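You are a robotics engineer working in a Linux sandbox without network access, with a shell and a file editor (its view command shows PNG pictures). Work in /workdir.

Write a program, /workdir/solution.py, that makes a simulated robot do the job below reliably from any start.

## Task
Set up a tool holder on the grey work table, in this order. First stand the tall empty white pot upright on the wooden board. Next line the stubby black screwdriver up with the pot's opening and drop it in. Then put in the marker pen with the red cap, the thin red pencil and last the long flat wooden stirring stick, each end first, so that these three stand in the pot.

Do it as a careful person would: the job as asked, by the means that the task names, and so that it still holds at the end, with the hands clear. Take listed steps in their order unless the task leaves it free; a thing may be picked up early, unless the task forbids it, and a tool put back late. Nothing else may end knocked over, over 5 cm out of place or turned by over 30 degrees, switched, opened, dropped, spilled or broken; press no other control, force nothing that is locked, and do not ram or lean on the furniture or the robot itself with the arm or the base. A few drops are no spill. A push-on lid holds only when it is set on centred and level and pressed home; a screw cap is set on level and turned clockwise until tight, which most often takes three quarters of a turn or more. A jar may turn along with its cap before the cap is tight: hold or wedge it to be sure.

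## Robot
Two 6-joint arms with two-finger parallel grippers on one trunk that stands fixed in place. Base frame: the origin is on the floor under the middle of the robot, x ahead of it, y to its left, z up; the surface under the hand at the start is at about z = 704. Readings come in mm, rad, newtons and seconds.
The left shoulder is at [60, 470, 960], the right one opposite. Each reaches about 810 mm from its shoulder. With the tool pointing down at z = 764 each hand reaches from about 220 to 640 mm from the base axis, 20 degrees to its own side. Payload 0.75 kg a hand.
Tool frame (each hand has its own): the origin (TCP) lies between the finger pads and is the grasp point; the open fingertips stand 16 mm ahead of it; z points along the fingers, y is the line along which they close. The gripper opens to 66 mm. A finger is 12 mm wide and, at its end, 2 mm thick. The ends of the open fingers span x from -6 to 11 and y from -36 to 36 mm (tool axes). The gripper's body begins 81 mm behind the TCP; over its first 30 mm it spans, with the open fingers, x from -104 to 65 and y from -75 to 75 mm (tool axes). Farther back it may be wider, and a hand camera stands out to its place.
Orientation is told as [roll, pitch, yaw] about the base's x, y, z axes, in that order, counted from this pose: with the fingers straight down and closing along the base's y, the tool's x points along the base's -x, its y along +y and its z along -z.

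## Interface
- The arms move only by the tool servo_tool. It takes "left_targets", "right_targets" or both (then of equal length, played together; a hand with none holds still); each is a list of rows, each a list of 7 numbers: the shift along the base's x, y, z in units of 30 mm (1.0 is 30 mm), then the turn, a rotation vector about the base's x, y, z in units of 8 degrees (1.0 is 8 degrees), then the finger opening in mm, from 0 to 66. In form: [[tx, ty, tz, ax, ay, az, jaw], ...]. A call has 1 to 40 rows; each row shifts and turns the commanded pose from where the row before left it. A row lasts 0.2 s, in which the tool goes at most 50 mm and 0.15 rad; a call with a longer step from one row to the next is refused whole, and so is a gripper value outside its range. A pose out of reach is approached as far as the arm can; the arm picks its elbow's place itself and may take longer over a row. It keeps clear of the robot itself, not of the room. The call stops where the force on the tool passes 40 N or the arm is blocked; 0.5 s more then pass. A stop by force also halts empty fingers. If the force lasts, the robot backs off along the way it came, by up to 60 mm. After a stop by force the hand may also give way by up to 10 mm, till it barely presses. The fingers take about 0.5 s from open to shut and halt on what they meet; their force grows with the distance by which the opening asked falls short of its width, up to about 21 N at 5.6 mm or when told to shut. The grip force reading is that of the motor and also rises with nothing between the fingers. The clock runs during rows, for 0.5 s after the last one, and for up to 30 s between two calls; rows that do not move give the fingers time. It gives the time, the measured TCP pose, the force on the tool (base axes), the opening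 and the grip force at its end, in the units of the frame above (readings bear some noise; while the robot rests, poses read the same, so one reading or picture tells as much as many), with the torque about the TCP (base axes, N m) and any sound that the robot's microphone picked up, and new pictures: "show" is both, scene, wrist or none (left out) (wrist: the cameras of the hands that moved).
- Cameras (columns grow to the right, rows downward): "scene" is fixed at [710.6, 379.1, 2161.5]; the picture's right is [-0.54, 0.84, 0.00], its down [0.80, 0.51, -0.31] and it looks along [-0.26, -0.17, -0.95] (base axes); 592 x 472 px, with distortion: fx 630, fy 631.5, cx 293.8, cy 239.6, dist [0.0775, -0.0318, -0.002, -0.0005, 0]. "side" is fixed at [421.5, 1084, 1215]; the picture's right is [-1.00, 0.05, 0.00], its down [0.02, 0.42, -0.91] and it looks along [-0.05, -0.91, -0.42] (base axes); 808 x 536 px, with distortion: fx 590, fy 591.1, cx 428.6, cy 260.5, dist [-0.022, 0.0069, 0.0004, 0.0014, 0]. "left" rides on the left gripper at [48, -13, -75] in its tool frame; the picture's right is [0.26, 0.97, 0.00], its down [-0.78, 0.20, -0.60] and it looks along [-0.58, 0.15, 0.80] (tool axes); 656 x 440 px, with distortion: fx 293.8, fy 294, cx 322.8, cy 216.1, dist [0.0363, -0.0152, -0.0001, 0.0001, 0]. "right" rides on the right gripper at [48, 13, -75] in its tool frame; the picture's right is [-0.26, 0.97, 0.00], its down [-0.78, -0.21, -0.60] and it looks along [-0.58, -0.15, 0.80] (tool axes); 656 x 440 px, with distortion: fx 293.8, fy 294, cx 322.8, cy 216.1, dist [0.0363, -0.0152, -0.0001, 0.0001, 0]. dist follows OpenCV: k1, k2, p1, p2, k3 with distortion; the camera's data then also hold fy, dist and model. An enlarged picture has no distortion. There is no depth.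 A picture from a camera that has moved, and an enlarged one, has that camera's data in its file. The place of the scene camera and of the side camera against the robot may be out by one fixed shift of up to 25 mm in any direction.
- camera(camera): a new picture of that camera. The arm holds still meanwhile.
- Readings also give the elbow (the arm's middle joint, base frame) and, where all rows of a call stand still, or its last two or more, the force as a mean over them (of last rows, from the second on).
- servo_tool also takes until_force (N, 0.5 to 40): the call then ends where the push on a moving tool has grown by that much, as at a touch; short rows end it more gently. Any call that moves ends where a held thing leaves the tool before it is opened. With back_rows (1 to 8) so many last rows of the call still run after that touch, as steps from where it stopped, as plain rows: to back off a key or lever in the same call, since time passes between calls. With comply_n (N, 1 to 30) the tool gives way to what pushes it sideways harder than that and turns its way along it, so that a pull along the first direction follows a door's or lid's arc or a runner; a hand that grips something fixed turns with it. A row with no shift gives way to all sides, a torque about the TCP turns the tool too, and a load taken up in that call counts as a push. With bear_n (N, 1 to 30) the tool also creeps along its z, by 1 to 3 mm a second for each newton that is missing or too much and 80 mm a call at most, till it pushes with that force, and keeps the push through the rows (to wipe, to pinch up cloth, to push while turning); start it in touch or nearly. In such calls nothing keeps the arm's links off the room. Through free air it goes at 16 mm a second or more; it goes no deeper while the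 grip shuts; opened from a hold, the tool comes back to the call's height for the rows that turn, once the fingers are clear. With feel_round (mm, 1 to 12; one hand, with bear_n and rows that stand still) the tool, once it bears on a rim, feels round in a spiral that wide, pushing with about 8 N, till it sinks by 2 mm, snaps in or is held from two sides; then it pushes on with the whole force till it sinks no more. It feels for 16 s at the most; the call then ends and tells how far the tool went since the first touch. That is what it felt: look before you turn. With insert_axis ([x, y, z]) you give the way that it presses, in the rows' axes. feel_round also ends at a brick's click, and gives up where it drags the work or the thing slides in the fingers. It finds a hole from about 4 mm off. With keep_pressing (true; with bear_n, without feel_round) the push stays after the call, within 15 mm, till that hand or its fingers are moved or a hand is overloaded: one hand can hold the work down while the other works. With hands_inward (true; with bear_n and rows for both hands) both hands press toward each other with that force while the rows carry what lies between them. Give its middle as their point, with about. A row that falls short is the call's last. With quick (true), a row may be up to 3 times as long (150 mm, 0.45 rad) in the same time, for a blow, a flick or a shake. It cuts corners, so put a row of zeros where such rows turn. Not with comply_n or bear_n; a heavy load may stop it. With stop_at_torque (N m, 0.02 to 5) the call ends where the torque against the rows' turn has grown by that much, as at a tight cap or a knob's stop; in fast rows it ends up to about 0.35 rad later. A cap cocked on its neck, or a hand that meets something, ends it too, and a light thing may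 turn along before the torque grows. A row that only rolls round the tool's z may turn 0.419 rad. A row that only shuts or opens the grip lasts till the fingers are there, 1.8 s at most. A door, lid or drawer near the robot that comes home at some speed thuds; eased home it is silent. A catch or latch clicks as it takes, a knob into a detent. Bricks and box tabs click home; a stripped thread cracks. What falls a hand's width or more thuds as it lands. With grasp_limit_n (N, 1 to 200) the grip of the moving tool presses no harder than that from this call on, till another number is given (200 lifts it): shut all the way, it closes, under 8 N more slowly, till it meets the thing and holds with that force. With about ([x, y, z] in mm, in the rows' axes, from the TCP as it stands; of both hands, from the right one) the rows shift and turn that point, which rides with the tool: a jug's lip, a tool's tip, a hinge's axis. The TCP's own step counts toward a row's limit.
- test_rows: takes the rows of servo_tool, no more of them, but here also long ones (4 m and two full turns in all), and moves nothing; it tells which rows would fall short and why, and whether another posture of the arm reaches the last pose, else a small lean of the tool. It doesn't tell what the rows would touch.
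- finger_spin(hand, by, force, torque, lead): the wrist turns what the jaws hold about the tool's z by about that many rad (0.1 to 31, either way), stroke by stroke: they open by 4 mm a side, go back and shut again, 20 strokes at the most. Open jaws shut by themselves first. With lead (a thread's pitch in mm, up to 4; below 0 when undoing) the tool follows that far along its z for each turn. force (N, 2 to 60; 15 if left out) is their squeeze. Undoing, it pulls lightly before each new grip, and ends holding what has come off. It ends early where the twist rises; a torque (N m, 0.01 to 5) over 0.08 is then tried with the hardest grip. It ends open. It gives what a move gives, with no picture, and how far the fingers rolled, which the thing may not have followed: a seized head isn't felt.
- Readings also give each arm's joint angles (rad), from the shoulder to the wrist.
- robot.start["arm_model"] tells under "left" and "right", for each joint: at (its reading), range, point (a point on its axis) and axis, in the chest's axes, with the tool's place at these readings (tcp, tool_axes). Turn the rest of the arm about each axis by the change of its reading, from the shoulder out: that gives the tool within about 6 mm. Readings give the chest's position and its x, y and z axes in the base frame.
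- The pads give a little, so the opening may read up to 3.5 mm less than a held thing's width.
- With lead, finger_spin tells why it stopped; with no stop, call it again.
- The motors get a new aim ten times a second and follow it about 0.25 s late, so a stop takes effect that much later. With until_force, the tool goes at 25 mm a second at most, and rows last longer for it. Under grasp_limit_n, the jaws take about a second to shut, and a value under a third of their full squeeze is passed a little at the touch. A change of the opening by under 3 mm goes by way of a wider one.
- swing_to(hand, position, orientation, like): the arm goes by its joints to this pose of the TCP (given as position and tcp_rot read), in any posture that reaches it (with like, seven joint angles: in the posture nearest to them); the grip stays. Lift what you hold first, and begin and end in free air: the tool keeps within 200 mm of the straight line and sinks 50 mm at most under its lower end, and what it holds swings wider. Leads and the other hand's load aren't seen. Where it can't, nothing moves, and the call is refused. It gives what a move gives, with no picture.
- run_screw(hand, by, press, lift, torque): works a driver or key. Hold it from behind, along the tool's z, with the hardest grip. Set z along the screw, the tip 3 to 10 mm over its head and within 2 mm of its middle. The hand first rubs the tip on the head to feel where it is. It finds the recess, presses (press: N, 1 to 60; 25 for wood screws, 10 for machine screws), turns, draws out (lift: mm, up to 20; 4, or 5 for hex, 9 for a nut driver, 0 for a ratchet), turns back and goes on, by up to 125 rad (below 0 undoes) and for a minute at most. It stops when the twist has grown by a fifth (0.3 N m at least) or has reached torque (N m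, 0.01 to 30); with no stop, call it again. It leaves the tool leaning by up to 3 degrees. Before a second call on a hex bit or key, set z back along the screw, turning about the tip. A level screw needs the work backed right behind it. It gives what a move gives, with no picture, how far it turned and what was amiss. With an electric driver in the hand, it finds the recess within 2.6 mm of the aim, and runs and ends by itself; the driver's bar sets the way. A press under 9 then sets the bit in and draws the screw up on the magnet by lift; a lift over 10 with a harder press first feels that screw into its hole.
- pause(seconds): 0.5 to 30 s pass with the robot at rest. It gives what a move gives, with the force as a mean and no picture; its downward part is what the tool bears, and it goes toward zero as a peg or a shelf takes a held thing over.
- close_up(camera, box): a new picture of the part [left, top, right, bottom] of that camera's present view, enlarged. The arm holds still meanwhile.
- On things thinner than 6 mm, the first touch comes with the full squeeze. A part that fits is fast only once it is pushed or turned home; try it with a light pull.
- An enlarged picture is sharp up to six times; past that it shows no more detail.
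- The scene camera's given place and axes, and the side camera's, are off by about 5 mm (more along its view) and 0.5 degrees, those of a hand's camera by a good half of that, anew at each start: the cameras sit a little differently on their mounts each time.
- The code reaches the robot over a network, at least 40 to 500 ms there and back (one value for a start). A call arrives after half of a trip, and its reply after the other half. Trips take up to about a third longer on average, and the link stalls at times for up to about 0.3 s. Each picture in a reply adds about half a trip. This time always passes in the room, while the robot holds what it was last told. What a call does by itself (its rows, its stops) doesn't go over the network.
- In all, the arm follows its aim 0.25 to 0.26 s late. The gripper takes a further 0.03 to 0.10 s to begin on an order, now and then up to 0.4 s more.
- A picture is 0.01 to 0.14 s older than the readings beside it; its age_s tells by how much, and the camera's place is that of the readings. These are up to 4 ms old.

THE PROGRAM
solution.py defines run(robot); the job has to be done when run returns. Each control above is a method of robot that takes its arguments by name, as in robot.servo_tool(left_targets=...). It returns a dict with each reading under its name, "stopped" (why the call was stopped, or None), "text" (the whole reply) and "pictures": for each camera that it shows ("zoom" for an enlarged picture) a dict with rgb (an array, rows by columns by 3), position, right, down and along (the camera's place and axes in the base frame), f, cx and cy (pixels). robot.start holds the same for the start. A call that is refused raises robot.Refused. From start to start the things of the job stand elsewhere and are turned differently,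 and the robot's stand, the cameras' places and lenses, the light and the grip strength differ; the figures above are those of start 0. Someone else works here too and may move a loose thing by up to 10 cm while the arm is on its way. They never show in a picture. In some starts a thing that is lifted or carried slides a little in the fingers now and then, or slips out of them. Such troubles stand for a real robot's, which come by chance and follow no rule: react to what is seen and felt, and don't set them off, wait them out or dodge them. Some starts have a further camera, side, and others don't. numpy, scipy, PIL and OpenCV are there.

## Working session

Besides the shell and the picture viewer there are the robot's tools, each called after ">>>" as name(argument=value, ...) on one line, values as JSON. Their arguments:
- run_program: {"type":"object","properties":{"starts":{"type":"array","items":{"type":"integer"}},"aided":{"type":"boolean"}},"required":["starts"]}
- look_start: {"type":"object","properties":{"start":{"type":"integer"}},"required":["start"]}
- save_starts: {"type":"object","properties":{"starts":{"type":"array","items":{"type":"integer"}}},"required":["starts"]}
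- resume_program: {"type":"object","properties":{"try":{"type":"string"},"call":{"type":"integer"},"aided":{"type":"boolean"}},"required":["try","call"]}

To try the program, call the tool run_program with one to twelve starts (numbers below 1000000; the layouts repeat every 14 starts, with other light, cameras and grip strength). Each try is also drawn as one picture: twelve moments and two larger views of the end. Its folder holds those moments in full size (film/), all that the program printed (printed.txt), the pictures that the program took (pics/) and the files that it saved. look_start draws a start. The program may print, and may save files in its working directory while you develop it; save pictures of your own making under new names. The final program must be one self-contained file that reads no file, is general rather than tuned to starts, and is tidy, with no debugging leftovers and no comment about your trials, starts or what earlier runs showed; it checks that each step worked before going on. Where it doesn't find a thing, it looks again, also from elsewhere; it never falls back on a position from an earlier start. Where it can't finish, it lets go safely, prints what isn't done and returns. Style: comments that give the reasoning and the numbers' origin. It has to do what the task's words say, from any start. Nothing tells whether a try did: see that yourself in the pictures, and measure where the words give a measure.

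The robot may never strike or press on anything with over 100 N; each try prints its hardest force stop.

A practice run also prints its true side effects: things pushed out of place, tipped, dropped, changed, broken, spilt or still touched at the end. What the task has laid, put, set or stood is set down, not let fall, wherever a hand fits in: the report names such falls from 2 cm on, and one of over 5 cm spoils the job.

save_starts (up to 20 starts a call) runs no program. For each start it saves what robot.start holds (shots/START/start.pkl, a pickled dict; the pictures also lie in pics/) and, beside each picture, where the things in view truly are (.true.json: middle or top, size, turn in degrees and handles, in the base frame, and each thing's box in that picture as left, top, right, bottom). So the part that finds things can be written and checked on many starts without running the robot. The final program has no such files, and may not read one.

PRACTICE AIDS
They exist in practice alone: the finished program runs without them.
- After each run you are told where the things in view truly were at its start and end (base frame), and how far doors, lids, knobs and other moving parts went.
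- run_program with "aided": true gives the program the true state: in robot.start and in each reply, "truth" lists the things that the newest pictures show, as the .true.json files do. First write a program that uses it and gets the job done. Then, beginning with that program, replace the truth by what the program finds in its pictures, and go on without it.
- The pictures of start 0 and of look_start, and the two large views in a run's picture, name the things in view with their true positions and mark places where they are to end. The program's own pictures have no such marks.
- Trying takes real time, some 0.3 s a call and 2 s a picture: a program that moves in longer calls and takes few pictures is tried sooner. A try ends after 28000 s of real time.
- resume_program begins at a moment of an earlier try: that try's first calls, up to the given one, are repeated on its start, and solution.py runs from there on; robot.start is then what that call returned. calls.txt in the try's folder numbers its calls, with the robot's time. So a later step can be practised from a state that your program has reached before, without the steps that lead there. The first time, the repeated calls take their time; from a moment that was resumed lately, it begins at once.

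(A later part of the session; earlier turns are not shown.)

```bash
cd /workdir; cat src/1_base.py src/2_*.py
```

```text
"""Set up a tool holder: pot on the board, then screwdriver, marker, pencil and stick into it.

Both arms first calibrate their joints and cameras on the board. Every step then runs as
survey, plan, look closely, act, check, and is repeated from the survey if a check fails.

A long thing is pinched near one end with the fingers slanted towards the other end, so that
the fingers still point downward when it hangs upright. Its foot can then be set on the pot's
floor and its top leant on the wall before it is let go.

Units are mm and rad. Poses are 4x4 matrices in the base frame; most functions take stacks.
"""
from contextlib import suppress
from copy import copy
from dataclasses import dataclass, replace
from functools import partial
from itertools import product

import cv2
import numpy as np
from scipy.ndimage import map_coordinates
from scipy.optimize import least_squares
from scipy.spatial.transform import Rotation

DEG = np.pi / 180
UP = np.array([0.0, 0.0, 1.0])

# The table's height is the task's; the other sizes were measured in enlarged pictures.
TABLE = 704.0
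BOARD = np.array([220.0, 180.0, 12.0])
POT_HEIGHT, POT_FLOOR = 130.0, 4.0
POT_RIM_RADIUS, POT_FLOOR_RADIUS, POT_WALL = 66.7, 52.5, 2.5    # radii to the wall's middle
PLATFORM_FRONT, PLATFORM_TOP = 175.0, 833.0                     # the plate the arms stand on
WORK_AREA = np.array([[210.0, -760.0], [760.0, 760.0]])         # from that plate to full reach
MAP_CELL = 5.0


class Setback(Exception):
    """A step did not go as planned; it is tried again from a fresh survey."""


# ---------------------------------------------------------------------------------- geometry

def unit(v):
    return v / np.maximum(np.linalg.norm(v, axis=-1, keepdims=True), 1e-9)


def turn(rotvec):
    rotvec = np.asarray(rotvec, float)
    return Rotation.from_rotvec(rotvec.reshape(-1, 3)).as_matrix().reshape(rotvec.shape + (3,))


def about_y(angle):
    return turn(np.multiply.outer(angle, [0.0, 1.0, 0.0]))


def about_z(angle):
    return turn(np.multiply.outer(angle, UP))


def heading(azimuth, tilt=np.pi / 2):
    """Unit vector at this azimuth, tilted from straight up (level by default)."""
    parts = np.sin(tilt) * np.cos(azimuth), np.sin(tilt) * np.sin(azimuth), np.cos(tilt)
    return np.stack(np.broadcast_arrays(*parts), -1)


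def pose(rotation=np.eye(3), position=np.zeros(3)):
    out = np.zeros(np.broadcast_shapes(rotation.shape[:-2], np.shape(position)[:-1]) + (4, 4))
    out[..., :3, :3], out[..., :3, 3], out[..., 3, 3] = rotation, position, 1.0
    return out


def shifted(poses, shift):
    return pose(position=shift) @ poses


def transform(poses, points):
    return points @ np.swapaxes(poses[..., :3, :3], -1, -2) + poses[..., None, :3, 3]


def rotvec_between(first, second):
    change = second[..., :3, :3] @ np.swapaxes(first[..., :3, :3], -1, -2)
    return Rotation.from_matrix(change).as_rotvec()


def grid(*values):
    """All combinations of the values, one per row."""
    return np.stack(np.meshgrid(*values, indexing="ij"), -1).reshape(-1, len(values)).astype(float)


def circle(count):
    return np.arange(count) * 2 * np.pi / count


def ramp(value, low, high):
    return np.clip((value - low) / (high - low), 0.0, 1.0)


def shortfall(value, wanted):
    return np.maximum(wanted - value, 0.0)


def tightness(gap, least, ample):
    """Cost of a gap: 0 if it is ample, 1 at the least that will do, inf below that."""
    return np.where(gap >= least, ramp(gap, ample, least) ** 2, np.inf)


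def within(centre, radius):
    return lambda points: np.linalg.norm(points[..., :2] - centre[:2], axis=-1) < radius


def outline(half_length, half_width, count):
    """Points round a rectangle, `count` to a side."""
    t = np.linspace(-1, 1, count)
    return np.vstack([grid(t, [-1, 1]), grid([-1, 1], t)]) * [half_length, half_width]


# ------------------------------------------------------------------------------------ things

@dataclass(eq=False)
class Shape:
    """How a thing looks and how it is handled. Its own x axis runs along its length."""
    name: str
    length: float
    width: float
    height: float
    key: tuple              # (colour, x): a spot that has this colour, to start a search from
    marks: list             # (colour, weight, points x y): present if weight > 0, else absent
    standing_marks: tuple = ()  # the same for a steep view, in which its ends hide more
    profile: tuple = ()     # (from x, to x, radius): the round sections that stand in for it
    grip: float = 0.0       # how far behind its middle the fingertips go
    grip_height: float = 0.0    # and how far above the table they stay
    slants: tuple = ()      # fingers' angles from the vertical in degrees, the best first
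    release_jaw: float = 0.0    # lets it go: 6 mm of play a side within the pot, 15 above it

    def spheres(self, spacing=6.0):
        """Centres (own frame) and radii of spheres that cover the thing."""
        rows = [(x, 0, 0, r) for a, b, r in self.profile
                for x in np.linspace(a, b, int((b - a) / spacing) + 2)]
        return np.array(rows)[:, :3], np.array(rows)[:, 3]

    def patch(self, margin):
        """Points (own frame) all over the ground that the thing covers, with a margin round it."""
        half = np.array([self.length / 2 + margin, self.width / 2 + margin, 0])
        return grid(np.linspace(-1, 1, 9), [-1, 0, 1], [0]) * half


BOARD_SHAPE = Shape(
    "board", *BOARD, key=("wood", 0),
    marks=[("wood", 1.0, np.vstack([outline(103, 83, 8), outline(50, 40, 2)])),
           ("wood", -1.0, outline(118, 98, 8))])

# Handle from x = -47 to 6, bright shaft to 32, black tip to 47. Held where the handle is fattest.
# It always goes in tip first; the backward slants only serve to fetch it from a tight spot.
SCREWDRIVER = Shape(
    "screwdriver", 95, 36, 33, key=("dark", -22),
    marks=[("dark", 0.85, np.vstack([grid(np.linspace(-40, -18, 4), [-13, 0, 13]),
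                                     grid([-44, -9, 2], [-8, 0, 8])])),
           ("dark", 0.15, grid([36, 40, 44], [0])),
           ("dark", -0.9, np.vstack([grid([-42, -30, -18], [-23, 23]), grid([-53], [-10, 0, 10]),
                                     grid([-4], [-19, 19]), grid([12, 26, 40], [-9, 9])]))],
    profile=((-32, -24, 17), (-18, -6, 14), (6, 44, 3)), grip=22, grip_height=5,
    slants=(35, 25, 44, 14, 0, -20, -35), release_jaw=48)

# Red plug up to x = -60, white barrel to 18, then the red cap. It is hardly longer than the pot
# is deep, so it needs the grip nearest to its end and the most slant.
MARKER = Shape(
    "marker", 135, 20, 18, key=("red", 44),
    marks=[("red", 0.65, grid(np.linspace(23, 65, 7), [-6, 0, 6])),
           ("red", 0.35, grid([-65.5, -62.5], [-5, 0, 5])),
           ("red", -0.6, grid(np.linspace(-56, 15, 8), [-6, 6])),
           ("red", -0.6, np.vstack([grid([-64, 25, 44, 63], [-14, 14]),
                                    grid([-72, 72], [-5, 0, 5])]))],
    standing_marks=[("red", 0.6, grid(np.linspace(23, 65, 7), [-6, 0, 6])),
                    ("red", 0.25, grid([-66], [-4, 0, 4])),
                    ("white", 0.15, grid(np.linspace(-45, -5, 5), [-5, 5])),
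                    ("red", -0.6, grid(np.linspace(-35, -5, 5), [-6, 6])),
                    ("red", -0.6, grid([-64, 25, 44, 63], [-14, 14]))],
    profile=((-59, 59, 9),), grip=51, slants=(38, 31, 45, 24, 16, 5), release_jaw=32)

# Eraser up to x = -77, bright ferrule to -64, red barrel to 71, then the wooden point.
PENCIL = Shape(
    "pencil", 172, 8, 8, key=("red", 3),
    marks=[("red", 0.9, grid(np.linspace(-61, 68, 16), [-2.2, 2.2])),
           ("red", 0.1, grid([-85, -82, -79], [0])),
           ("red", -0.3, grid([-91, -73, -70, -67, 74, 78, 84, 90], [0])),
           ("red", -1.0, grid(np.linspace(-61, 68, 10), [-9, 9]))],
    profile=((-82, 82, 4),), grip=62, slants=(30, 22, 38, 13, 45, 4), release_jaw=38)

# Held well in from its end: that keeps its weight's lever short and the hand above the pencil.
# Standing, it may show edge on, so only its middle line is then looked for.
STICK = Shape(
    "stick", 240, 22, 8, key=("pale", 0),
    marks=[("pale", 0.8, grid(np.linspace(-105, 105, 12), [-6, 0, 6])),
           ("pale", 0.2, grid([-117, -113, 113, 117], [-6, 0, 6])),
           ("pale", -1.0, grid(np.linspace(-110, 110, 10), [-16, 16])),
           ("pale", -0.3, grid([-128, -124, 124, 128], [-6, 0, 6]))],
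    standing_marks=[("pale in shade", 1.0, grid(np.linspace(-65, 65, 12), [-2, 2])),
                    ("pale in shade", -0.8, grid(np.linspace(-65, 65, 12), [-15, 15]))],
    profile=((-112, 112, 11),), grip=65, slants=(22, 30, 13, 38, 4), release_jaw=52)

TOOLS = (SCREWDRIVER, MARKER, PENCIL, STICK)        # in the order that the task gives


def along(middle, direction):
    """Pose of a long thing: x along it, y level."""
    side = unit(np.cross(UP, direction) + [0, 1e-6, 0])
    return pose(np.stack([direction, side, np.cross(direction, side)], -1), middle)


def inside_board(board, points):
    """How far within the board's edge the points lie, seen from above."""
    local = (points[..., :2] - board[:2, 3]) @ board[:2, :2]
    return np.min(BOARD[:2] / 2 - np.abs(local), axis=-1)


def support_height(board, points, margin=0.0):
    """Height of the table or the board under the points, the board taken `margin` larger."""
    if board is None:
        return np.full(points.shape[:-1], TABLE)
    return TABLE + BOARD[2] * (inside_board(board, points) > -margin)


def wall_radius(height):
    """Radius of the pot's wall at this height over its foot."""
    return np.interp(height, [POT_FLOOR, POT_HEIGHT], [POT_FLOOR_RADIUS, POT_RIM_RADIUS])


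def lean_angle(shape, foot, azimuth):
    """Tilt at which a thing with its foot there (from the pot's axis) meets the wall or rim."""
    radius = shape.height / 2 if shape is not SCREWDRIVER else shape.width / 2
    low, high = np.zeros(len(foot)), np.full(len(foot), 75 * DEG)
    for _ in range(10):
        tilt = (low + high) / 2
        reach = np.minimum(shape.length - radius / 2, (POT_HEIGHT - POT_FLOOR) / np.cos(tilt))
        top = reach[:, None] * heading(azimuth, tilt)
        room = wall_radius(POT_FLOOR + top[:, 2]) - POT_WALL / 2 - radius
        touches = np.linalg.norm(foot + top[:, :2], axis=1) > room
        low, high = np.where(touches, low, tilt), np.where(touches, tilt, high)
    return low


def standing(shape, pot, foot, azimuth, tilt, end):
    """Pose of a thing that stands on its +x (end = 1) or -x (end = -1) end in the pot."""
    axis = heading(azimuth, tilt)
    lift = POT_FLOOR + np.sin(tilt) * (shape.height / 2 if shape is not SCREWDRIVER else 2.0)
    return along(pot + np.c_[foot, lift] + axis * shape.length / 2, -end * axis)


# -------------------------------------------------------------------------------------- arms

FINGERTIP = np.array([-6.0, 0.0, 16.0])     # the corner that is lowest when the fingers slant
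OPEN = 66.0


def block(near, far):
    """Corners of a block between two rectangles, each given as (z, x from, x to, y from, y to)."""
    return np.array([[x, y, z] for z, x0, x1, y0, y1 in (near, far)
                     for x in (x0, x1) for y in (y0, y1)], float)


def surface_points(corners, spacing):
    """Points on the faces of a block, about `spacing` apart."""
    corners = corners.reshape(2, 2, 2, 3)
    counts = [int(np.linalg.norm(np.diff(corners, axis=k), axis=-1).max() / spacing) + 2
              for k in range(3)]
    t = grid(*[np.linspace(0, 1, n) for n in counts])
    t = t[((t == 0) | (t == 1)).any(axis=1)]
    w = np.stack([1 - t, t], -1)
    return np.einsum("ni,nj,nk,ijkd->nd", w[:, 0], w[:, 1], w[:, 2], corners)


def finger_blocks(jaw):
    """The wedge-shaped fingers in the tool frame, as enlarged side pictures show them."""
    blocks = []
    for side in (-1, 1):
        stations = [(z, -half, half, side * (jaw / 2), side * (jaw / 2 + thick))
                    for z, half, thick in ((16, 6, 2), (-18, 19, 19), (-52, 31, 25), (-81, 22, 25))]
        blocks += [block(a, b) for a, b in zip(stations, stations[1:])]
    return blocks


def fingers_in_view(jaw):
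    """The parts that show in the hand's own camera: the front two thirds of each finger."""
    return np.array([b for b in finger_blocks(jaw) if b[:, 2].min() > -60])


class Arm:
    """Kinematics and motion of one arm. Joint vectors hold true angles: reading plus offset."""

    def __init__(self, robot, side):
        self.robot, self.side, self.reading, self.jaw = robot, side, robot.start, OPEN
        model = robot.start["arm_model"][side]
        joints = np.array(model["point"]) + robot.start["chest position"]
        self.shoulder, upper, fore = joints[1], joints[3] - joints[1], joints[5] - joints[3]
        hand = np.subtract(model["tcp"], model["point"][5])
        self.lengths = np.linalg.norm([upper, fore, hand], axis=1)
        self.sign = model["axis"][0][2]             # the roll joints of the two arms are mirrored
        outward = np.cross(model["axis"][1], UP)
        self.crank = np.arctan2(upper @ outward, upper[2]) - model["at"][1]

        # The margin covers the offsets and the sag. With a nearly straight elbow (third joint)
        # the arm cannot follow tool rows and its force reading runs wild. How far the upper arm
        # dips (second joint) bounds the reach on the table, so it gets only half the margin.
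        self.limits = np.delete(model["range"], 2, axis=0) + [0.15, -0.15]
        self.limits[2, 0] = 0.68
        self.limits[1, 1] += 0.075

        self.offsets, self.camera_error = np.zeros(6), np.eye(4)
        picture = robot.start["pictures"][side]
        self.camera_mount = np.linalg.inv(self.tool) @ camera_pose(picture)
        self.outlook = View(picture, self.camera_mount, fingers_in_view(OPEN))      # tool frame
        y = self.camera_mount[1, 3]
        self.body = [block((-81, -33, 33, -75, 75), (-111, -33, 33, -75, 75)),      # finger rail
                     block((-89, -90, -60, -24, 24), (-140, -104, -30, -24, 24)),   # bracket
                     block((-67, 46, 58, y - 10, y + 10), (-92, 33, 74, y - 10, y + 10)),  # camera
                     block((-111, -32, 32, -32, 32), (-225, -40, 40, -40, 40))]     # wrist

    @property
    def joints(self):
        return np.delete(self.reading[self.side + "_joint angles"], 2) + self.offsets

    @property
    def tool(self):
        return self.tool_pose(self.joints)

    @property
    def opening(self):
        return self.reading[self.side + "_gripper_width"]

    @property
    def holding(self):
        return self.jaw == 0 and self.opening > 1.0

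    @property
    def push(self):
        """Downward push at the TCP in N, as the joint that lifts the upper arm feels it.

        The force reading, which acts at the wrist, swings by 20 N with the friction of all the
        joints. This one joint's share is steady to half a newton while the tool sinks freely.
        """
        _, wrist, tool = self.skeleton(self.joints)
        axis = np.cross(wrist - self.shoulder, UP)
        torque = np.cross(wrist - self.shoulder, self.reading[self.side + "_ft_force"])
        return axis @ torque / (axis @ np.cross(tool[:3, 3] - self.shoulder, UP))

    def skeleton(self, q):
        """Elbow, wrist and tool pose."""
        plane = about_z(self.sign * q[..., 0])
        elbow = self.shoulder + self.lengths[0] * (plane @ about_y(q[..., 1] + self.crank))[..., 2]
        fore = plane @ about_y(q[..., 1] + q[..., 2])
        wrist = elbow + self.lengths[1] * fore[..., 2]
        axes = (fore @ about_z(self.sign * q[..., 3]) @ about_y(q[..., 4])
                @ about_z(self.sign * q[..., 5]))
        return elbow, wrist, pose(axes, wrist + self.lengths[2] * axes[..., 2])

    def tool_pose(self, q):
        return self.skeleton(q)[2]

    def solve(self, tool, bend=1):
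        """Joints for a tool pose, elbow up; a pose too far off comes out with a straight elbow.

        The wrist has two ways to any pose: bent forward (bend = 1) or backward (-1).
        """
        upper, fore, hand = self.lengths
        w = tool[..., :3, 3] - hand * tool[..., :3, 2] - self.shoulder
        span = np.clip(np.linalg.norm(w, axis=-1), 50, upper + fore - 0.1)
        azimuth = np.arctan2(w[..., 1], w[..., 0])
        lift = (np.arctan2(np.hypot(w[..., 0], w[..., 1]), w[..., 2])
                - np.arccos((upper**2 + span**2 - fore**2) / (2 * upper * span)))
        fold = np.arccos((span**2 - upper**2 - fore**2) / (2 * upper * fore))
        m = np.swapaxes(about_z(azimuth) @ about_y(lift + fold), -1, -2) @ tool[..., :3, :3]
        return np.stack([self.sign * azimuth, lift - self.crank, fold + self.crank,
                         self.sign * np.arctan2(bend * m[..., 1, 2], bend * m[..., 0, 2]),
                         bend * np.arccos(np.clip(m[..., 2, 2], -1, 1)),
                         self.sign * np.arctan2(bend * m[..., 2, 1], -bend * m[..., 2, 0])], -1)

    def strain(self, tools, bend=1):
        """Cost of passing through these poses (first axis): 0 if easy, inf if out of reach.

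        Near a straight wrist its two rolls swing widely for small moves, and the robot refuses
        to swing a load through there. A forearm that is rolled far makes for long swings.
        """
        q = self.solve(tools, bend)
        margin = np.minimum(q - self.limits[:, 0], self.limits[:, 1] - q).min(axis=(0, -1))
        wrist_bend, forearm_roll = np.abs(q[..., 4]).min(axis=0), q[0, ..., 3]
        costs = (tightness(margin, 0, 0.2) + 1.5 * tightness(wrist_bend, 0.25, 0.5)
                 + 0.1 * forearm_roll**2)
        return np.where(np.ptp(q, axis=0).max(axis=-1) < 1.5, costs, np.inf)

    def hand_points(self, jaw, spacing):
        """Points on the hand; so dense along the fingertips' edges that no wall slips between."""
        fingers = finger_blocks(jaw)
        edges = [np.linspace(b[:4], b[4:], int(150 / spacing)).reshape(-1, 3) for b in fingers[::3]]
        return np.vstack([surface_points(b, spacing) for b in fingers + self.body[:3]]
                         + [surface_points(self.body[3], 2 * spacing)] + edges)

    def solids(self):
        """Convex parts of the whole arm as it stands, to blank it out in pictures."""
        elbow, wrist, tool = self.skeleton(self.joints)
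        cube = 50 * grid([-1, 1], [-1, 1], [-1, 1])
        return ([transform(tool, b) for b in finger_blocks(self.opening) + self.body]
                + [np.vstack([a + cube, elbow + cube]) for a in (self.shoulder, wrist)])

    def true_camera(self, read_camera, read_joints):
        correction = (self.tool_pose(read_joints + self.offsets)
                      @ np.linalg.inv(self.tool_pose(read_joints)))
        return correction @ read_camera @ self.camera_error

    def swing(self, goal):
        """Go straight through joint space, in legs so short that the robot needs no detour."""
        change = np.abs(goal - self.joints)
        count = int(max(change[:3].max() / 0.5, change[3:5].max(), change[5] / 1.6)) + 1
        for q in np.linspace(self.joints, goal, count + 1)[1:]:
            read = self.tool_pose(q - self.offsets)
            angles = Rotation.from_matrix(read[:3, :3] @ about_y(np.pi)).as_euler("xyz")
            try:
                self.take(self.robot.swing_to(
                    hand=self.side, position=read[:3, 3].tolist(), orientation=angles.tolist(),
                    like=np.insert(q - self.offsets, 2, 0.0).tolist()))
            except self.robot.Refused:
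                # The robot swings only in free air. Unless the wrist has to pass through
                # straight, short lines can follow the same way.
                if q[4] * self.joints[4] < 0:
                    raise
                for tool in self.tool_pose(np.linspace(self.joints, q, 5)[1:]):
                    self.line(tool, 25)

    def take(self, reading):
        self.reading = reading
        if reading["stopped"]:
            raise Setback(reading["stopped"])

    def line(self, goal, step=12.0):
        """Move straight to a pose, `step` mm a row.

        Only the difference from the measured pose is sent. Whatever lead the command has over
        the soft joints is thus kept, and need not be known.
        """
        shift, spin = goal[:3, 3] - self.tool[:3, 3], rotvec_between(self.tool, goal)
        count = min(int(max(np.linalg.norm(shift), 300 * np.linalg.norm(spin)) / step) + 1, 40)
        row = np.r_[shift / 30 / count, spin / (8 * DEG) / count, self.jaw].tolist()
        self.take(self.robot.servo_tool(**{self.side + "_targets": [row] * count}))

    def settle(self, goal, tolerance=2.5, step=12.0):
        """Move straight to a pose, then make up for what joint friction has held back."""
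        for _ in range(3):
            self.line(goal, step)
            miss = np.linalg.norm(goal[:3, 3] - self.tool[:3, 3])
            if max(miss, 120 * np.linalg.norm(rotvec_between(self.tool, goal))) < tolerance:
                break

    def lower(self, goal, beyond=0.0):
        """Sink to a pose, or up to `beyond` past it, till it touches; returns the height left.

        A touch is a step that falls short while the push is 2.5 N over that of the free steps.
        Before any free step the limit is 14 N, twice the usual friction. The joints give 1 mm
        for 1.5 N, so the last steps of 3 mm press with 5 N at the most.
        """
        free, lead = [], 0.0
        for _ in range(40):
            left = self.tool[2, 3] - goal[2, 3]
            if left + beyond < 1.0:
                break
            step = min(left + beyond, np.clip(left / 2.5, 3, 10))
            self.line(shifted(goal, (left - step) * UP), 5.0)
            behind = self.tool[2, 3] - goal[2, 3] - (left - step)
            lead += behind
            if behind < 0.35 * step:
                free, lead = free + [self.push], 0.0
            elif self.push > (np.median(free) + 2.5 if free else 14.0):
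                # Ease off, or the fingers drag as they shut and the arm springs as they open.
                self.line(shifted(self.tool, max(self.push / 1.5, min(lead, 14)) * UP))
                break
        return self.tool[2, 3] - goal[2, 3]

    def rise(self, height):
        """Go straight up by at least this much. Some 20 mm of command only take up friction."""
        start = self.tool
        for _ in range(6):
            risen = self.tool[2, 3] - start[2, 3]
            if risen < height:
                self.line(shifted(start, (risen + 12) * UP), 6.5)

    def set_jaw(self, jaw, step=np.inf):
        """Open or shut at rest, by `step` mm a row at the most."""
        rows = int(abs(jaw - self.opening) / step) + 1
        widths = np.r_[np.linspace(min(self.opening, OPEN), jaw, rows + 1)[1:], jaw].clip(0, OPEN)
        self.jaw = jaw
        self.reading = self.robot.servo_tool(
            **{self.side + "_targets": [[0.0] * 6 + [float(w)] for w in widths]})
```

```bash
cd /workdir; cat src/3_*.py
```

```text
# ------------------------------------------------------------------------------------ vision

def camera_pose(picture):
    axes = np.stack([picture["right"], picture["down"], picture["along"]], -1)
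    return pose(Rotation.from_matrix(axes).as_matrix(), np.asarray(picture["position"], float))


def in_work_area(points):
    return np.all((points[..., :2] > WORK_AREA[0]) & (points[..., :2] < WORK_AREA[1]), axis=-1)


class View:
    """An undistorted picture with its camera pose and maps of the colours that matter."""

    def __init__(self, picture, camera, solids=(), board=None):
        self.camera = camera
        self.focal = np.array([picture["f"], picture.get("fy", picture["f"])])
        self.centre = np.array([picture["cx"], picture["cy"]])
        image = np.asarray(picture["rgb"], np.float32)
        self.size = np.array(image.shape[1::-1])
        if picture.get("dist") is not None:
            matrix = np.diag([*self.focal, 1.0])
            matrix[:2, 2] = self.centre
            image = cv2.undistort(image, matrix, np.asarray(picture["dist"], float))
        self.seen = np.pad(np.ones(self.size[::-1] - 12, np.uint8), 6)
        self.hide(solids)

        # Differences of log channels, taken against the table, do not depend on exposure or
        # colour cast. In these terms the stick has red 0.055 and yellow 0.12, the board 0.12
        # and 0.18, red lacquer 0.6 and 0 (0.15 in glare), and the black handle light -0.8.
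        r, g, b = np.moveaxis(np.log(cv2.GaussianBlur(image, (0, 0), 0.7) + 8), -1, 0)
        tones = np.stack([(r + g + b) / 3, r - g, g - b], -1)
        self.light, red, yellow = np.moveaxis(tones - self.table_tone(tones, board), -1, 0)
        self.warmth = red + yellow
        is_red = ramp(red - 0.8 * np.maximum(yellow, 0), 0.06, 0.2)
        wood = (ramp(yellow + red / 2, 0.05, 0.11) * ramp(yellow, 0.5, 0.35) * (1 - is_red)
                * ramp(self.light, -1.6, -1.3))
        pale, lit = wood * ramp(red, 0.12, 0.09), ramp(self.light, -0.9, -0.6)
        self.colours = {
            "red": is_red, "wood": wood * lit, "pale": pale * lit, "pale in shade": pale,
            "dark": ramp(self.light, -0.4, -0.65) * ramp(red, -0.09, -0.04) * ramp(red, 0.3, 0.15),
            "white": ramp(self.warmth, 0.08, 0.03) * ramp(self.light, -0.8, -0.5),
            "table": (np.hypot(red, yellow) < 0.07) * ramp(self.light, -0.6, -0.4)}

    def table_tone(self, tones, board):
        """The commonest tone among the brighter pixels that fall on the bare work area."""
        pixels = grid(np.arange(0, self.size[0], 4), np.arange(0, self.size[1], 4))
        u, v = pixels.astype(int).T
        ground = self.on_plane(pixels, TABLE)
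        bare = in_work_area(ground) & (self.seen[v, u] > 0)
        if board is not None:
            bare &= inside_board(board, ground) < -30
        samples = tones[v, u][bare if bare.sum() > 200 else self.seen[v, u] > 0]
        samples = samples[samples[:, 0] > np.percentile(samples[:, 0], 80) - 0.4]
        trials = samples[::len(samples) // 100 + 1, None, 1:]
        alike = np.linalg.norm(samples[:, 1:] - trials, axis=-1) < 0.035
        return np.median(samples[alike[alike.sum(axis=1).argmax()]], axis=0)

    def hide(self, solids):
        """Mark what lies behind these convex solids as unseen, with 2 mm to spare."""
        spare = 2 * np.vstack([np.eye(3), -np.eye(3)])
        for corners in solids:
            points = (corners[:, None] + spare).reshape(-1, 3)
            points = points[(points - self.camera[:3, 3]) @ self.camera[:3, 2] > 8]
            if len(points) > 2:
                hull = cv2.convexHull(self.project(points).astype(np.int32))
                cv2.fillConvexPoly(self.seen, hull, 0)

    def project(self, points):
        local = (points - self.camera[:3, 3]) @ self.camera[:3, :3]
        return local[..., :2] / np.maximum(local[..., 2:], 1.0) * self.focal + self.centre

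    def on_plane(self, pixels, height):
        rays = np.c_[(pixels - self.centre) / self.focal, np.ones(len(pixels))]
        rays = rays @ self.camera[:3, :3].T
        eye = self.camera[:3, 3]
        return eye + rays * (height - eye[2]) / rays[:, 2:].clip(max=-1e-3)

    @staticmethod
    def sample(image, pixels, order=1):
        return map_coordinates(image, [pixels[..., 1], pixels[..., 0]], np.float32, order=order)

    def shows(self, points):
        """The share of each set of points that is in sight."""
        return self.sample(self.seen, self.project(points), 0).mean(axis=-1)

    def plan_view(self, image, height, area, cell):
        """The image laid on a level plane (rows along x), and where it was seen."""
        axes = [np.arange(low, high, cell) for low, high in area.T]
        pixels = self.project(grid(*axes, [height])).reshape(len(axes[0]), len(axes[1]), 2)
        return self.sample(image, pixels), self.sample(self.seen, pixels, 0)


def agreement(shape, view, poses):
    """How well each pose explains the picture: 1 at best, 0 if hidden, below 0 if absent."""
    middle, axis = poses[:, :3, 3], poses[:, :3, 0]
    # A round thing shows its width square to the sight line.
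    square = np.cross(axis, unit(middle - view.camera[:3, 3]))
    across = poses[:, :3, 1] if shape is BOARD_SHAPE else unit(square)
    total = np.zeros(len(poses))
    for colour, weight, spots in shape.marks:
        pixels = view.project(middle[:, None] + spots @ np.stack([axis, across], 1))
        value = view.sample(view.colours[colour], pixels)
        if weight > 0:                  # a miss counts half, since glare can bleach a colour
            value = 1.5 * value - 0.5
        total += weight * (value * view.sample(view.seen, pixels, 0)).mean(axis=1)
    # Seen end on, to within some 6 degrees, all marks fall on one spot and prove nothing.
    return total * ramp(np.linalg.norm(square, axis=1), 0.04, 0.12)


def best_fit(shape, view, trials, to_pose):
    """Refine the most promising of the trials (x, y, angle); returns agreement and pose."""
    def rate(parameters):
        return agreement(shape, view, to_pose(parameters))

    if not len(trials):
        return -1.0, None
    batches = np.array_split(trials, len(trials) // 8000 + 1)       # to keep the memory small
    scores = np.concatenate([rate(batch) for batch in batches])
    noise, results = np.random.default_rng(0), []
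    for _ in range(4):
        guess = trials[scores.argmax()]
        scores[np.all(np.abs(trials - guess) < [25, 25, 0.5], axis=1)] = -np.inf
        for spread in (1.0, 0.7, 0.5, 0.35, 0.25, 0.15):
            cloud = guess + spread * noise.normal(size=(150, 3)) * [5, 5, 4 * DEG]
            guess = cloud[np.argsort(-rate(cloud))[:15]].mean(axis=0)
        results.append((rate(guess[None])[0], to_pose(guess[None])[0]))
    return max(results, key=lambda result: result[0])


def lying(shape, board):
    """Turns (x, y, azimuth) into the pose of the thing lying on the table or the board.

    With its middle off the board and one end over it, it slopes up over the board's edge.
    """
    x = np.linspace(-0.5, 0.5, 9) * shape.length

    def to_pose(p):
        direction = heading(p[:, 2])
        steps = support_height(board, p[:, None, :2] + x[:, None] * direction[:, None, :2]) - TABLE
        slopes = (steps - steps[:, [4]]).clip(min=0) / (np.abs(x) + shape.length / 2)
        slope = slopes.max(axis=1)
        height = TABLE + steps[:, 4] + (slope * shape.length + shape.height) / 2
        rise = slope * np.sign(x[slopes.argmax(axis=1)])
        return along(np.c_[p[:, :2], height], unit(direction + rise[:, None] * UP))
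    return to_pose


def find_lying(shape, view, board, allowed):
    """Best place of a lying thing among the allowed ones, tried from all spots of its colour."""
    colour, key_x = shape.key
    pixels = np.argwhere((view.colours[colour] > 0.6) & (view.seen > 0))[:, ::-1]
    spots = view.on_plane(pixels, TABLE + shape.height)
    # No wider than the gap between present and absent marks, so some trial fits it squarely.
    cell = 12 if shape is BOARD_SHAPE else np.clip(shape.width / 3, 4, 6)
    spots = np.unique(np.round(spots[allowed(spots), :2] / cell), axis=0) * cell
    index, azimuth = grid(np.arange(len(spots)), circle(72)).T
    trials = np.c_[spots[index.astype(int)] - key_x * heading(azimuth)[:, :2], azimuth]
    return best_fit(shape, view, trials, lying(shape, board))


def refind_lying(shape, view, board, place, reach):
    """Best place of a lying thing that is turned much as at `place` and within reach of it."""
    shifts = np.arange(-reach, reach + 1, 6)
    trials = grid(shifts, shifts, [0]) + [*place[:2, 3], np.arctan2(place[1, 0], place[0, 0])]
    return best_fit(shape, view, trials, lying(shape, board))


def find_in_pot(shape, view, pot, known=None):
    """Best place of a thing within the pot: leaning, upright or, if it fits, lying flat."""
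    feet = grid(np.arange(-48, 49, 6), np.arange(-48, 49, 6), [POT_FLOOR])
    feet = feet[np.hypot(feet[:, 0], feet[:, 1]) < 49]
    # The floor lies in deep shade, so black is told from the floor's own brightness.
    view = copy(view)
    black, floor = np.percentile(view.sample(view.light, view.project(pot + feet)), [12, 65])
    view.colours = dict(view.colours, dark=ramp(view.light, floor, min(black, floor - 0.3)))
    looks = replace(shape, marks=shape.standing_marks or shape.marks)

    def leaning(end, p):
        return standing(shape, pot, p[:, :2], p[:, 2], lean_angle(shape, p[:, :2], p[:, 2]), end)

    def upright(end, p):
        return standing(shape, pot, p[:, :2], p[:, 2], np.zeros(len(p)), end)

    def flat(p):
        """The floor is hardly wider than the thing is long: 8 mm of play along it, 20 across."""
        offset = np.c_[p[:, :2].clip([-8, -20], [8, 20]), np.zeros(len(p))]
        middle = pot + (POT_FLOOR + shape.height / 2) * UP
        return pose(about_z(p[:, 2]), middle) @ pose(position=offset)

    index, azimuth = grid(np.arange(len(feet)), circle(90)).T
    trials = np.c_[feet[index.astype(int), :2], azimuth]
    fits = [best_fit(looks, view, trials, partial(leaning, end)) for end in (1, -1)]
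    if shape is MARKER:         # its ends are wide enough to stand on
        fits += [best_fit(looks, view, feet, partial(upright, end)) for end in (1, -1)]
    if shape is SCREWDRIVER:
        # Lying is far more likely, and most of all as it lay before others covered it in part.
        fits = ([(score - 0.3, place) for score, place in fits] if known is None
                else [(1.3 * agreement(looks, view, known[None])[0], known)])
        fits.append(best_fit(looks, view, grid([-4, 4], range(-15, 16, 6), circle(90)), flat))
    return max(fits, key=lambda fit: fit[0])


def find_pot(view, board, area):
    """The pot's rim is a thin bright ring of known size; returns its strength and the pot's foot.

    The strength is the share of the ring's visible part that stands out by 5 % or more from its
    surroundings. The pot may stand on the table or on the board, so both heights are tried, and
    three radii allow for an error in the camera's height.
    """
    area, margin = np.round(area), int(POT_RIM_RADIUS) + 8
    wider, inner = area + [[-margin], [margin]], np.s_[margin:-margin, margin:-margin]
    steps = np.arange(-margin, margin + 1)
    middles = grid(*[np.arange(low, high) for low, high in area.T])
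    found = []
    for height in (TABLE, TABLE + BOARD[2]):
        light, seen = view.plan_view(view.light, height + POT_HEIGHT, wider, 1)
        seen = cv2.erode(seen, np.ones((7, 7)))
        ridge = np.clip((light - cv2.GaussianBlur(light, (0, 0), 3.5)) / 0.05, -1, 1)
        ridge *= light > -0.4       # the rim is white, so sheen on dark things does not count
        supported = support_height(board, middles) == height
        for radius in POT_RIM_RADIUS + np.array([-1.5, 0, 1.5]):
            ring = np.exp(-(np.hypot(steps, steps[:, None]) - radius) ** 2)
            total, share = (cv2.filter2D(image, -1, ring / ring.sum())[inner]
                            for image in (ridge * seen, seen))
            strength = (total / share.clip(0.5)).ravel() * supported
            found.append((strength.max(), np.r_[middles[strength.argmax()], height]))
    return max(found, key=lambda pot: pot[0])


def board_edges(view, board, reach):
    """Points of the board's outline (own frame), the pixels where they show, and edge normals."""
    t, found = np.linspace(-0.9, 0.9, 30)[:, None], []
    for normal in np.array([[1, 0, 0], [-1, 0, 0], [0, 1, 0], [0, -1, 0]]):
        points = (normal + t * np.cross(UP, normal)) * BOARD / 2
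        outward = board[:3, :3] @ normal
        # Where the camera sees a side face, the outline is that face's lower edge.
        sees_side = outward @ (view.camera[:3, 3] - transform(board, points)[0]) > 0
        points[:, 2] = -BOARD[2] / 2 if sees_side else BOARD[2] / 2
        world = transform(board, points)
        pixels = view.project(world)
        tangent = unit(pixels[-1] - pixels[0])
        across = np.array([-tangent[1], tangent[0]])
        across *= np.sign(across @ (view.project(world[0] + outward) - pixels[0]))
        scan = pixels[:, None] + np.arange(-reach, reach + 0.1, 0.2)[:, None] * across
        drop = (view.sample(view.warmth, scan - 1.5 * across)
                - view.sample(view.warmth, scan + 1.5 * across))
        edge = scan[np.arange(len(scan)), drop.argmax(axis=1)]
        good = ((view.sample(view.seen, scan, 0).min(axis=1) > 0) & (drop.max(axis=1) > 0.06)
                & (view.sample(view.colours["wood"], edge - 4 * across) > 0.5))
        found.append(np.c_[points, edge, np.tile(across, (len(edge), 1))][good])
    return np.vstack(found)


def edge_misses(view, board, edges):
    pixels = view.project(transform(board, edges[:, :3]))
    return np.sum((pixels - edges[:, 3:5]) * edges[:, 5:], axis=1)


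def nudge(six):
    """A small change of pose: three shifts, then a rotation vector."""
    return pose(turn(six[3:]), six[:3])


def trace_board(view, board, spread):
    """Fit the board's outline, starting from a rough pose; returns the pose and the edge points.

    All six freedoms are fitted, since the camera may be off as well. The pose changes about
    the camera, by about `spread` (three mm, three rad) at the most.
    """
    change, edges = np.zeros(6), np.zeros((0, 7))

    def moved(x):
        return view.camera @ nudge(x * spread) @ np.linalg.inv(view.camera) @ board

    # The search narrows in three rounds, and spans fewer pixels where the board shows small.
    pixels_per_mm = view.focal[0] / np.linalg.norm(view.camera[:3, 3] - board[:3, 3])
    scale = np.clip(0.5 + 0.4 * pixels_per_mm, 0.6, 1.0)
    for reach in (12, 6, 3):
        edges = board_edges(view, moved(change), scale * reach)
        if len(edges) < 25:
            break
        change = least_squares(lambda x: np.r_[edge_misses(view, moved(x), edges), x], change,
                               loss="cauchy", f_scale=reach / 4).x
    return moved(change), edges
```

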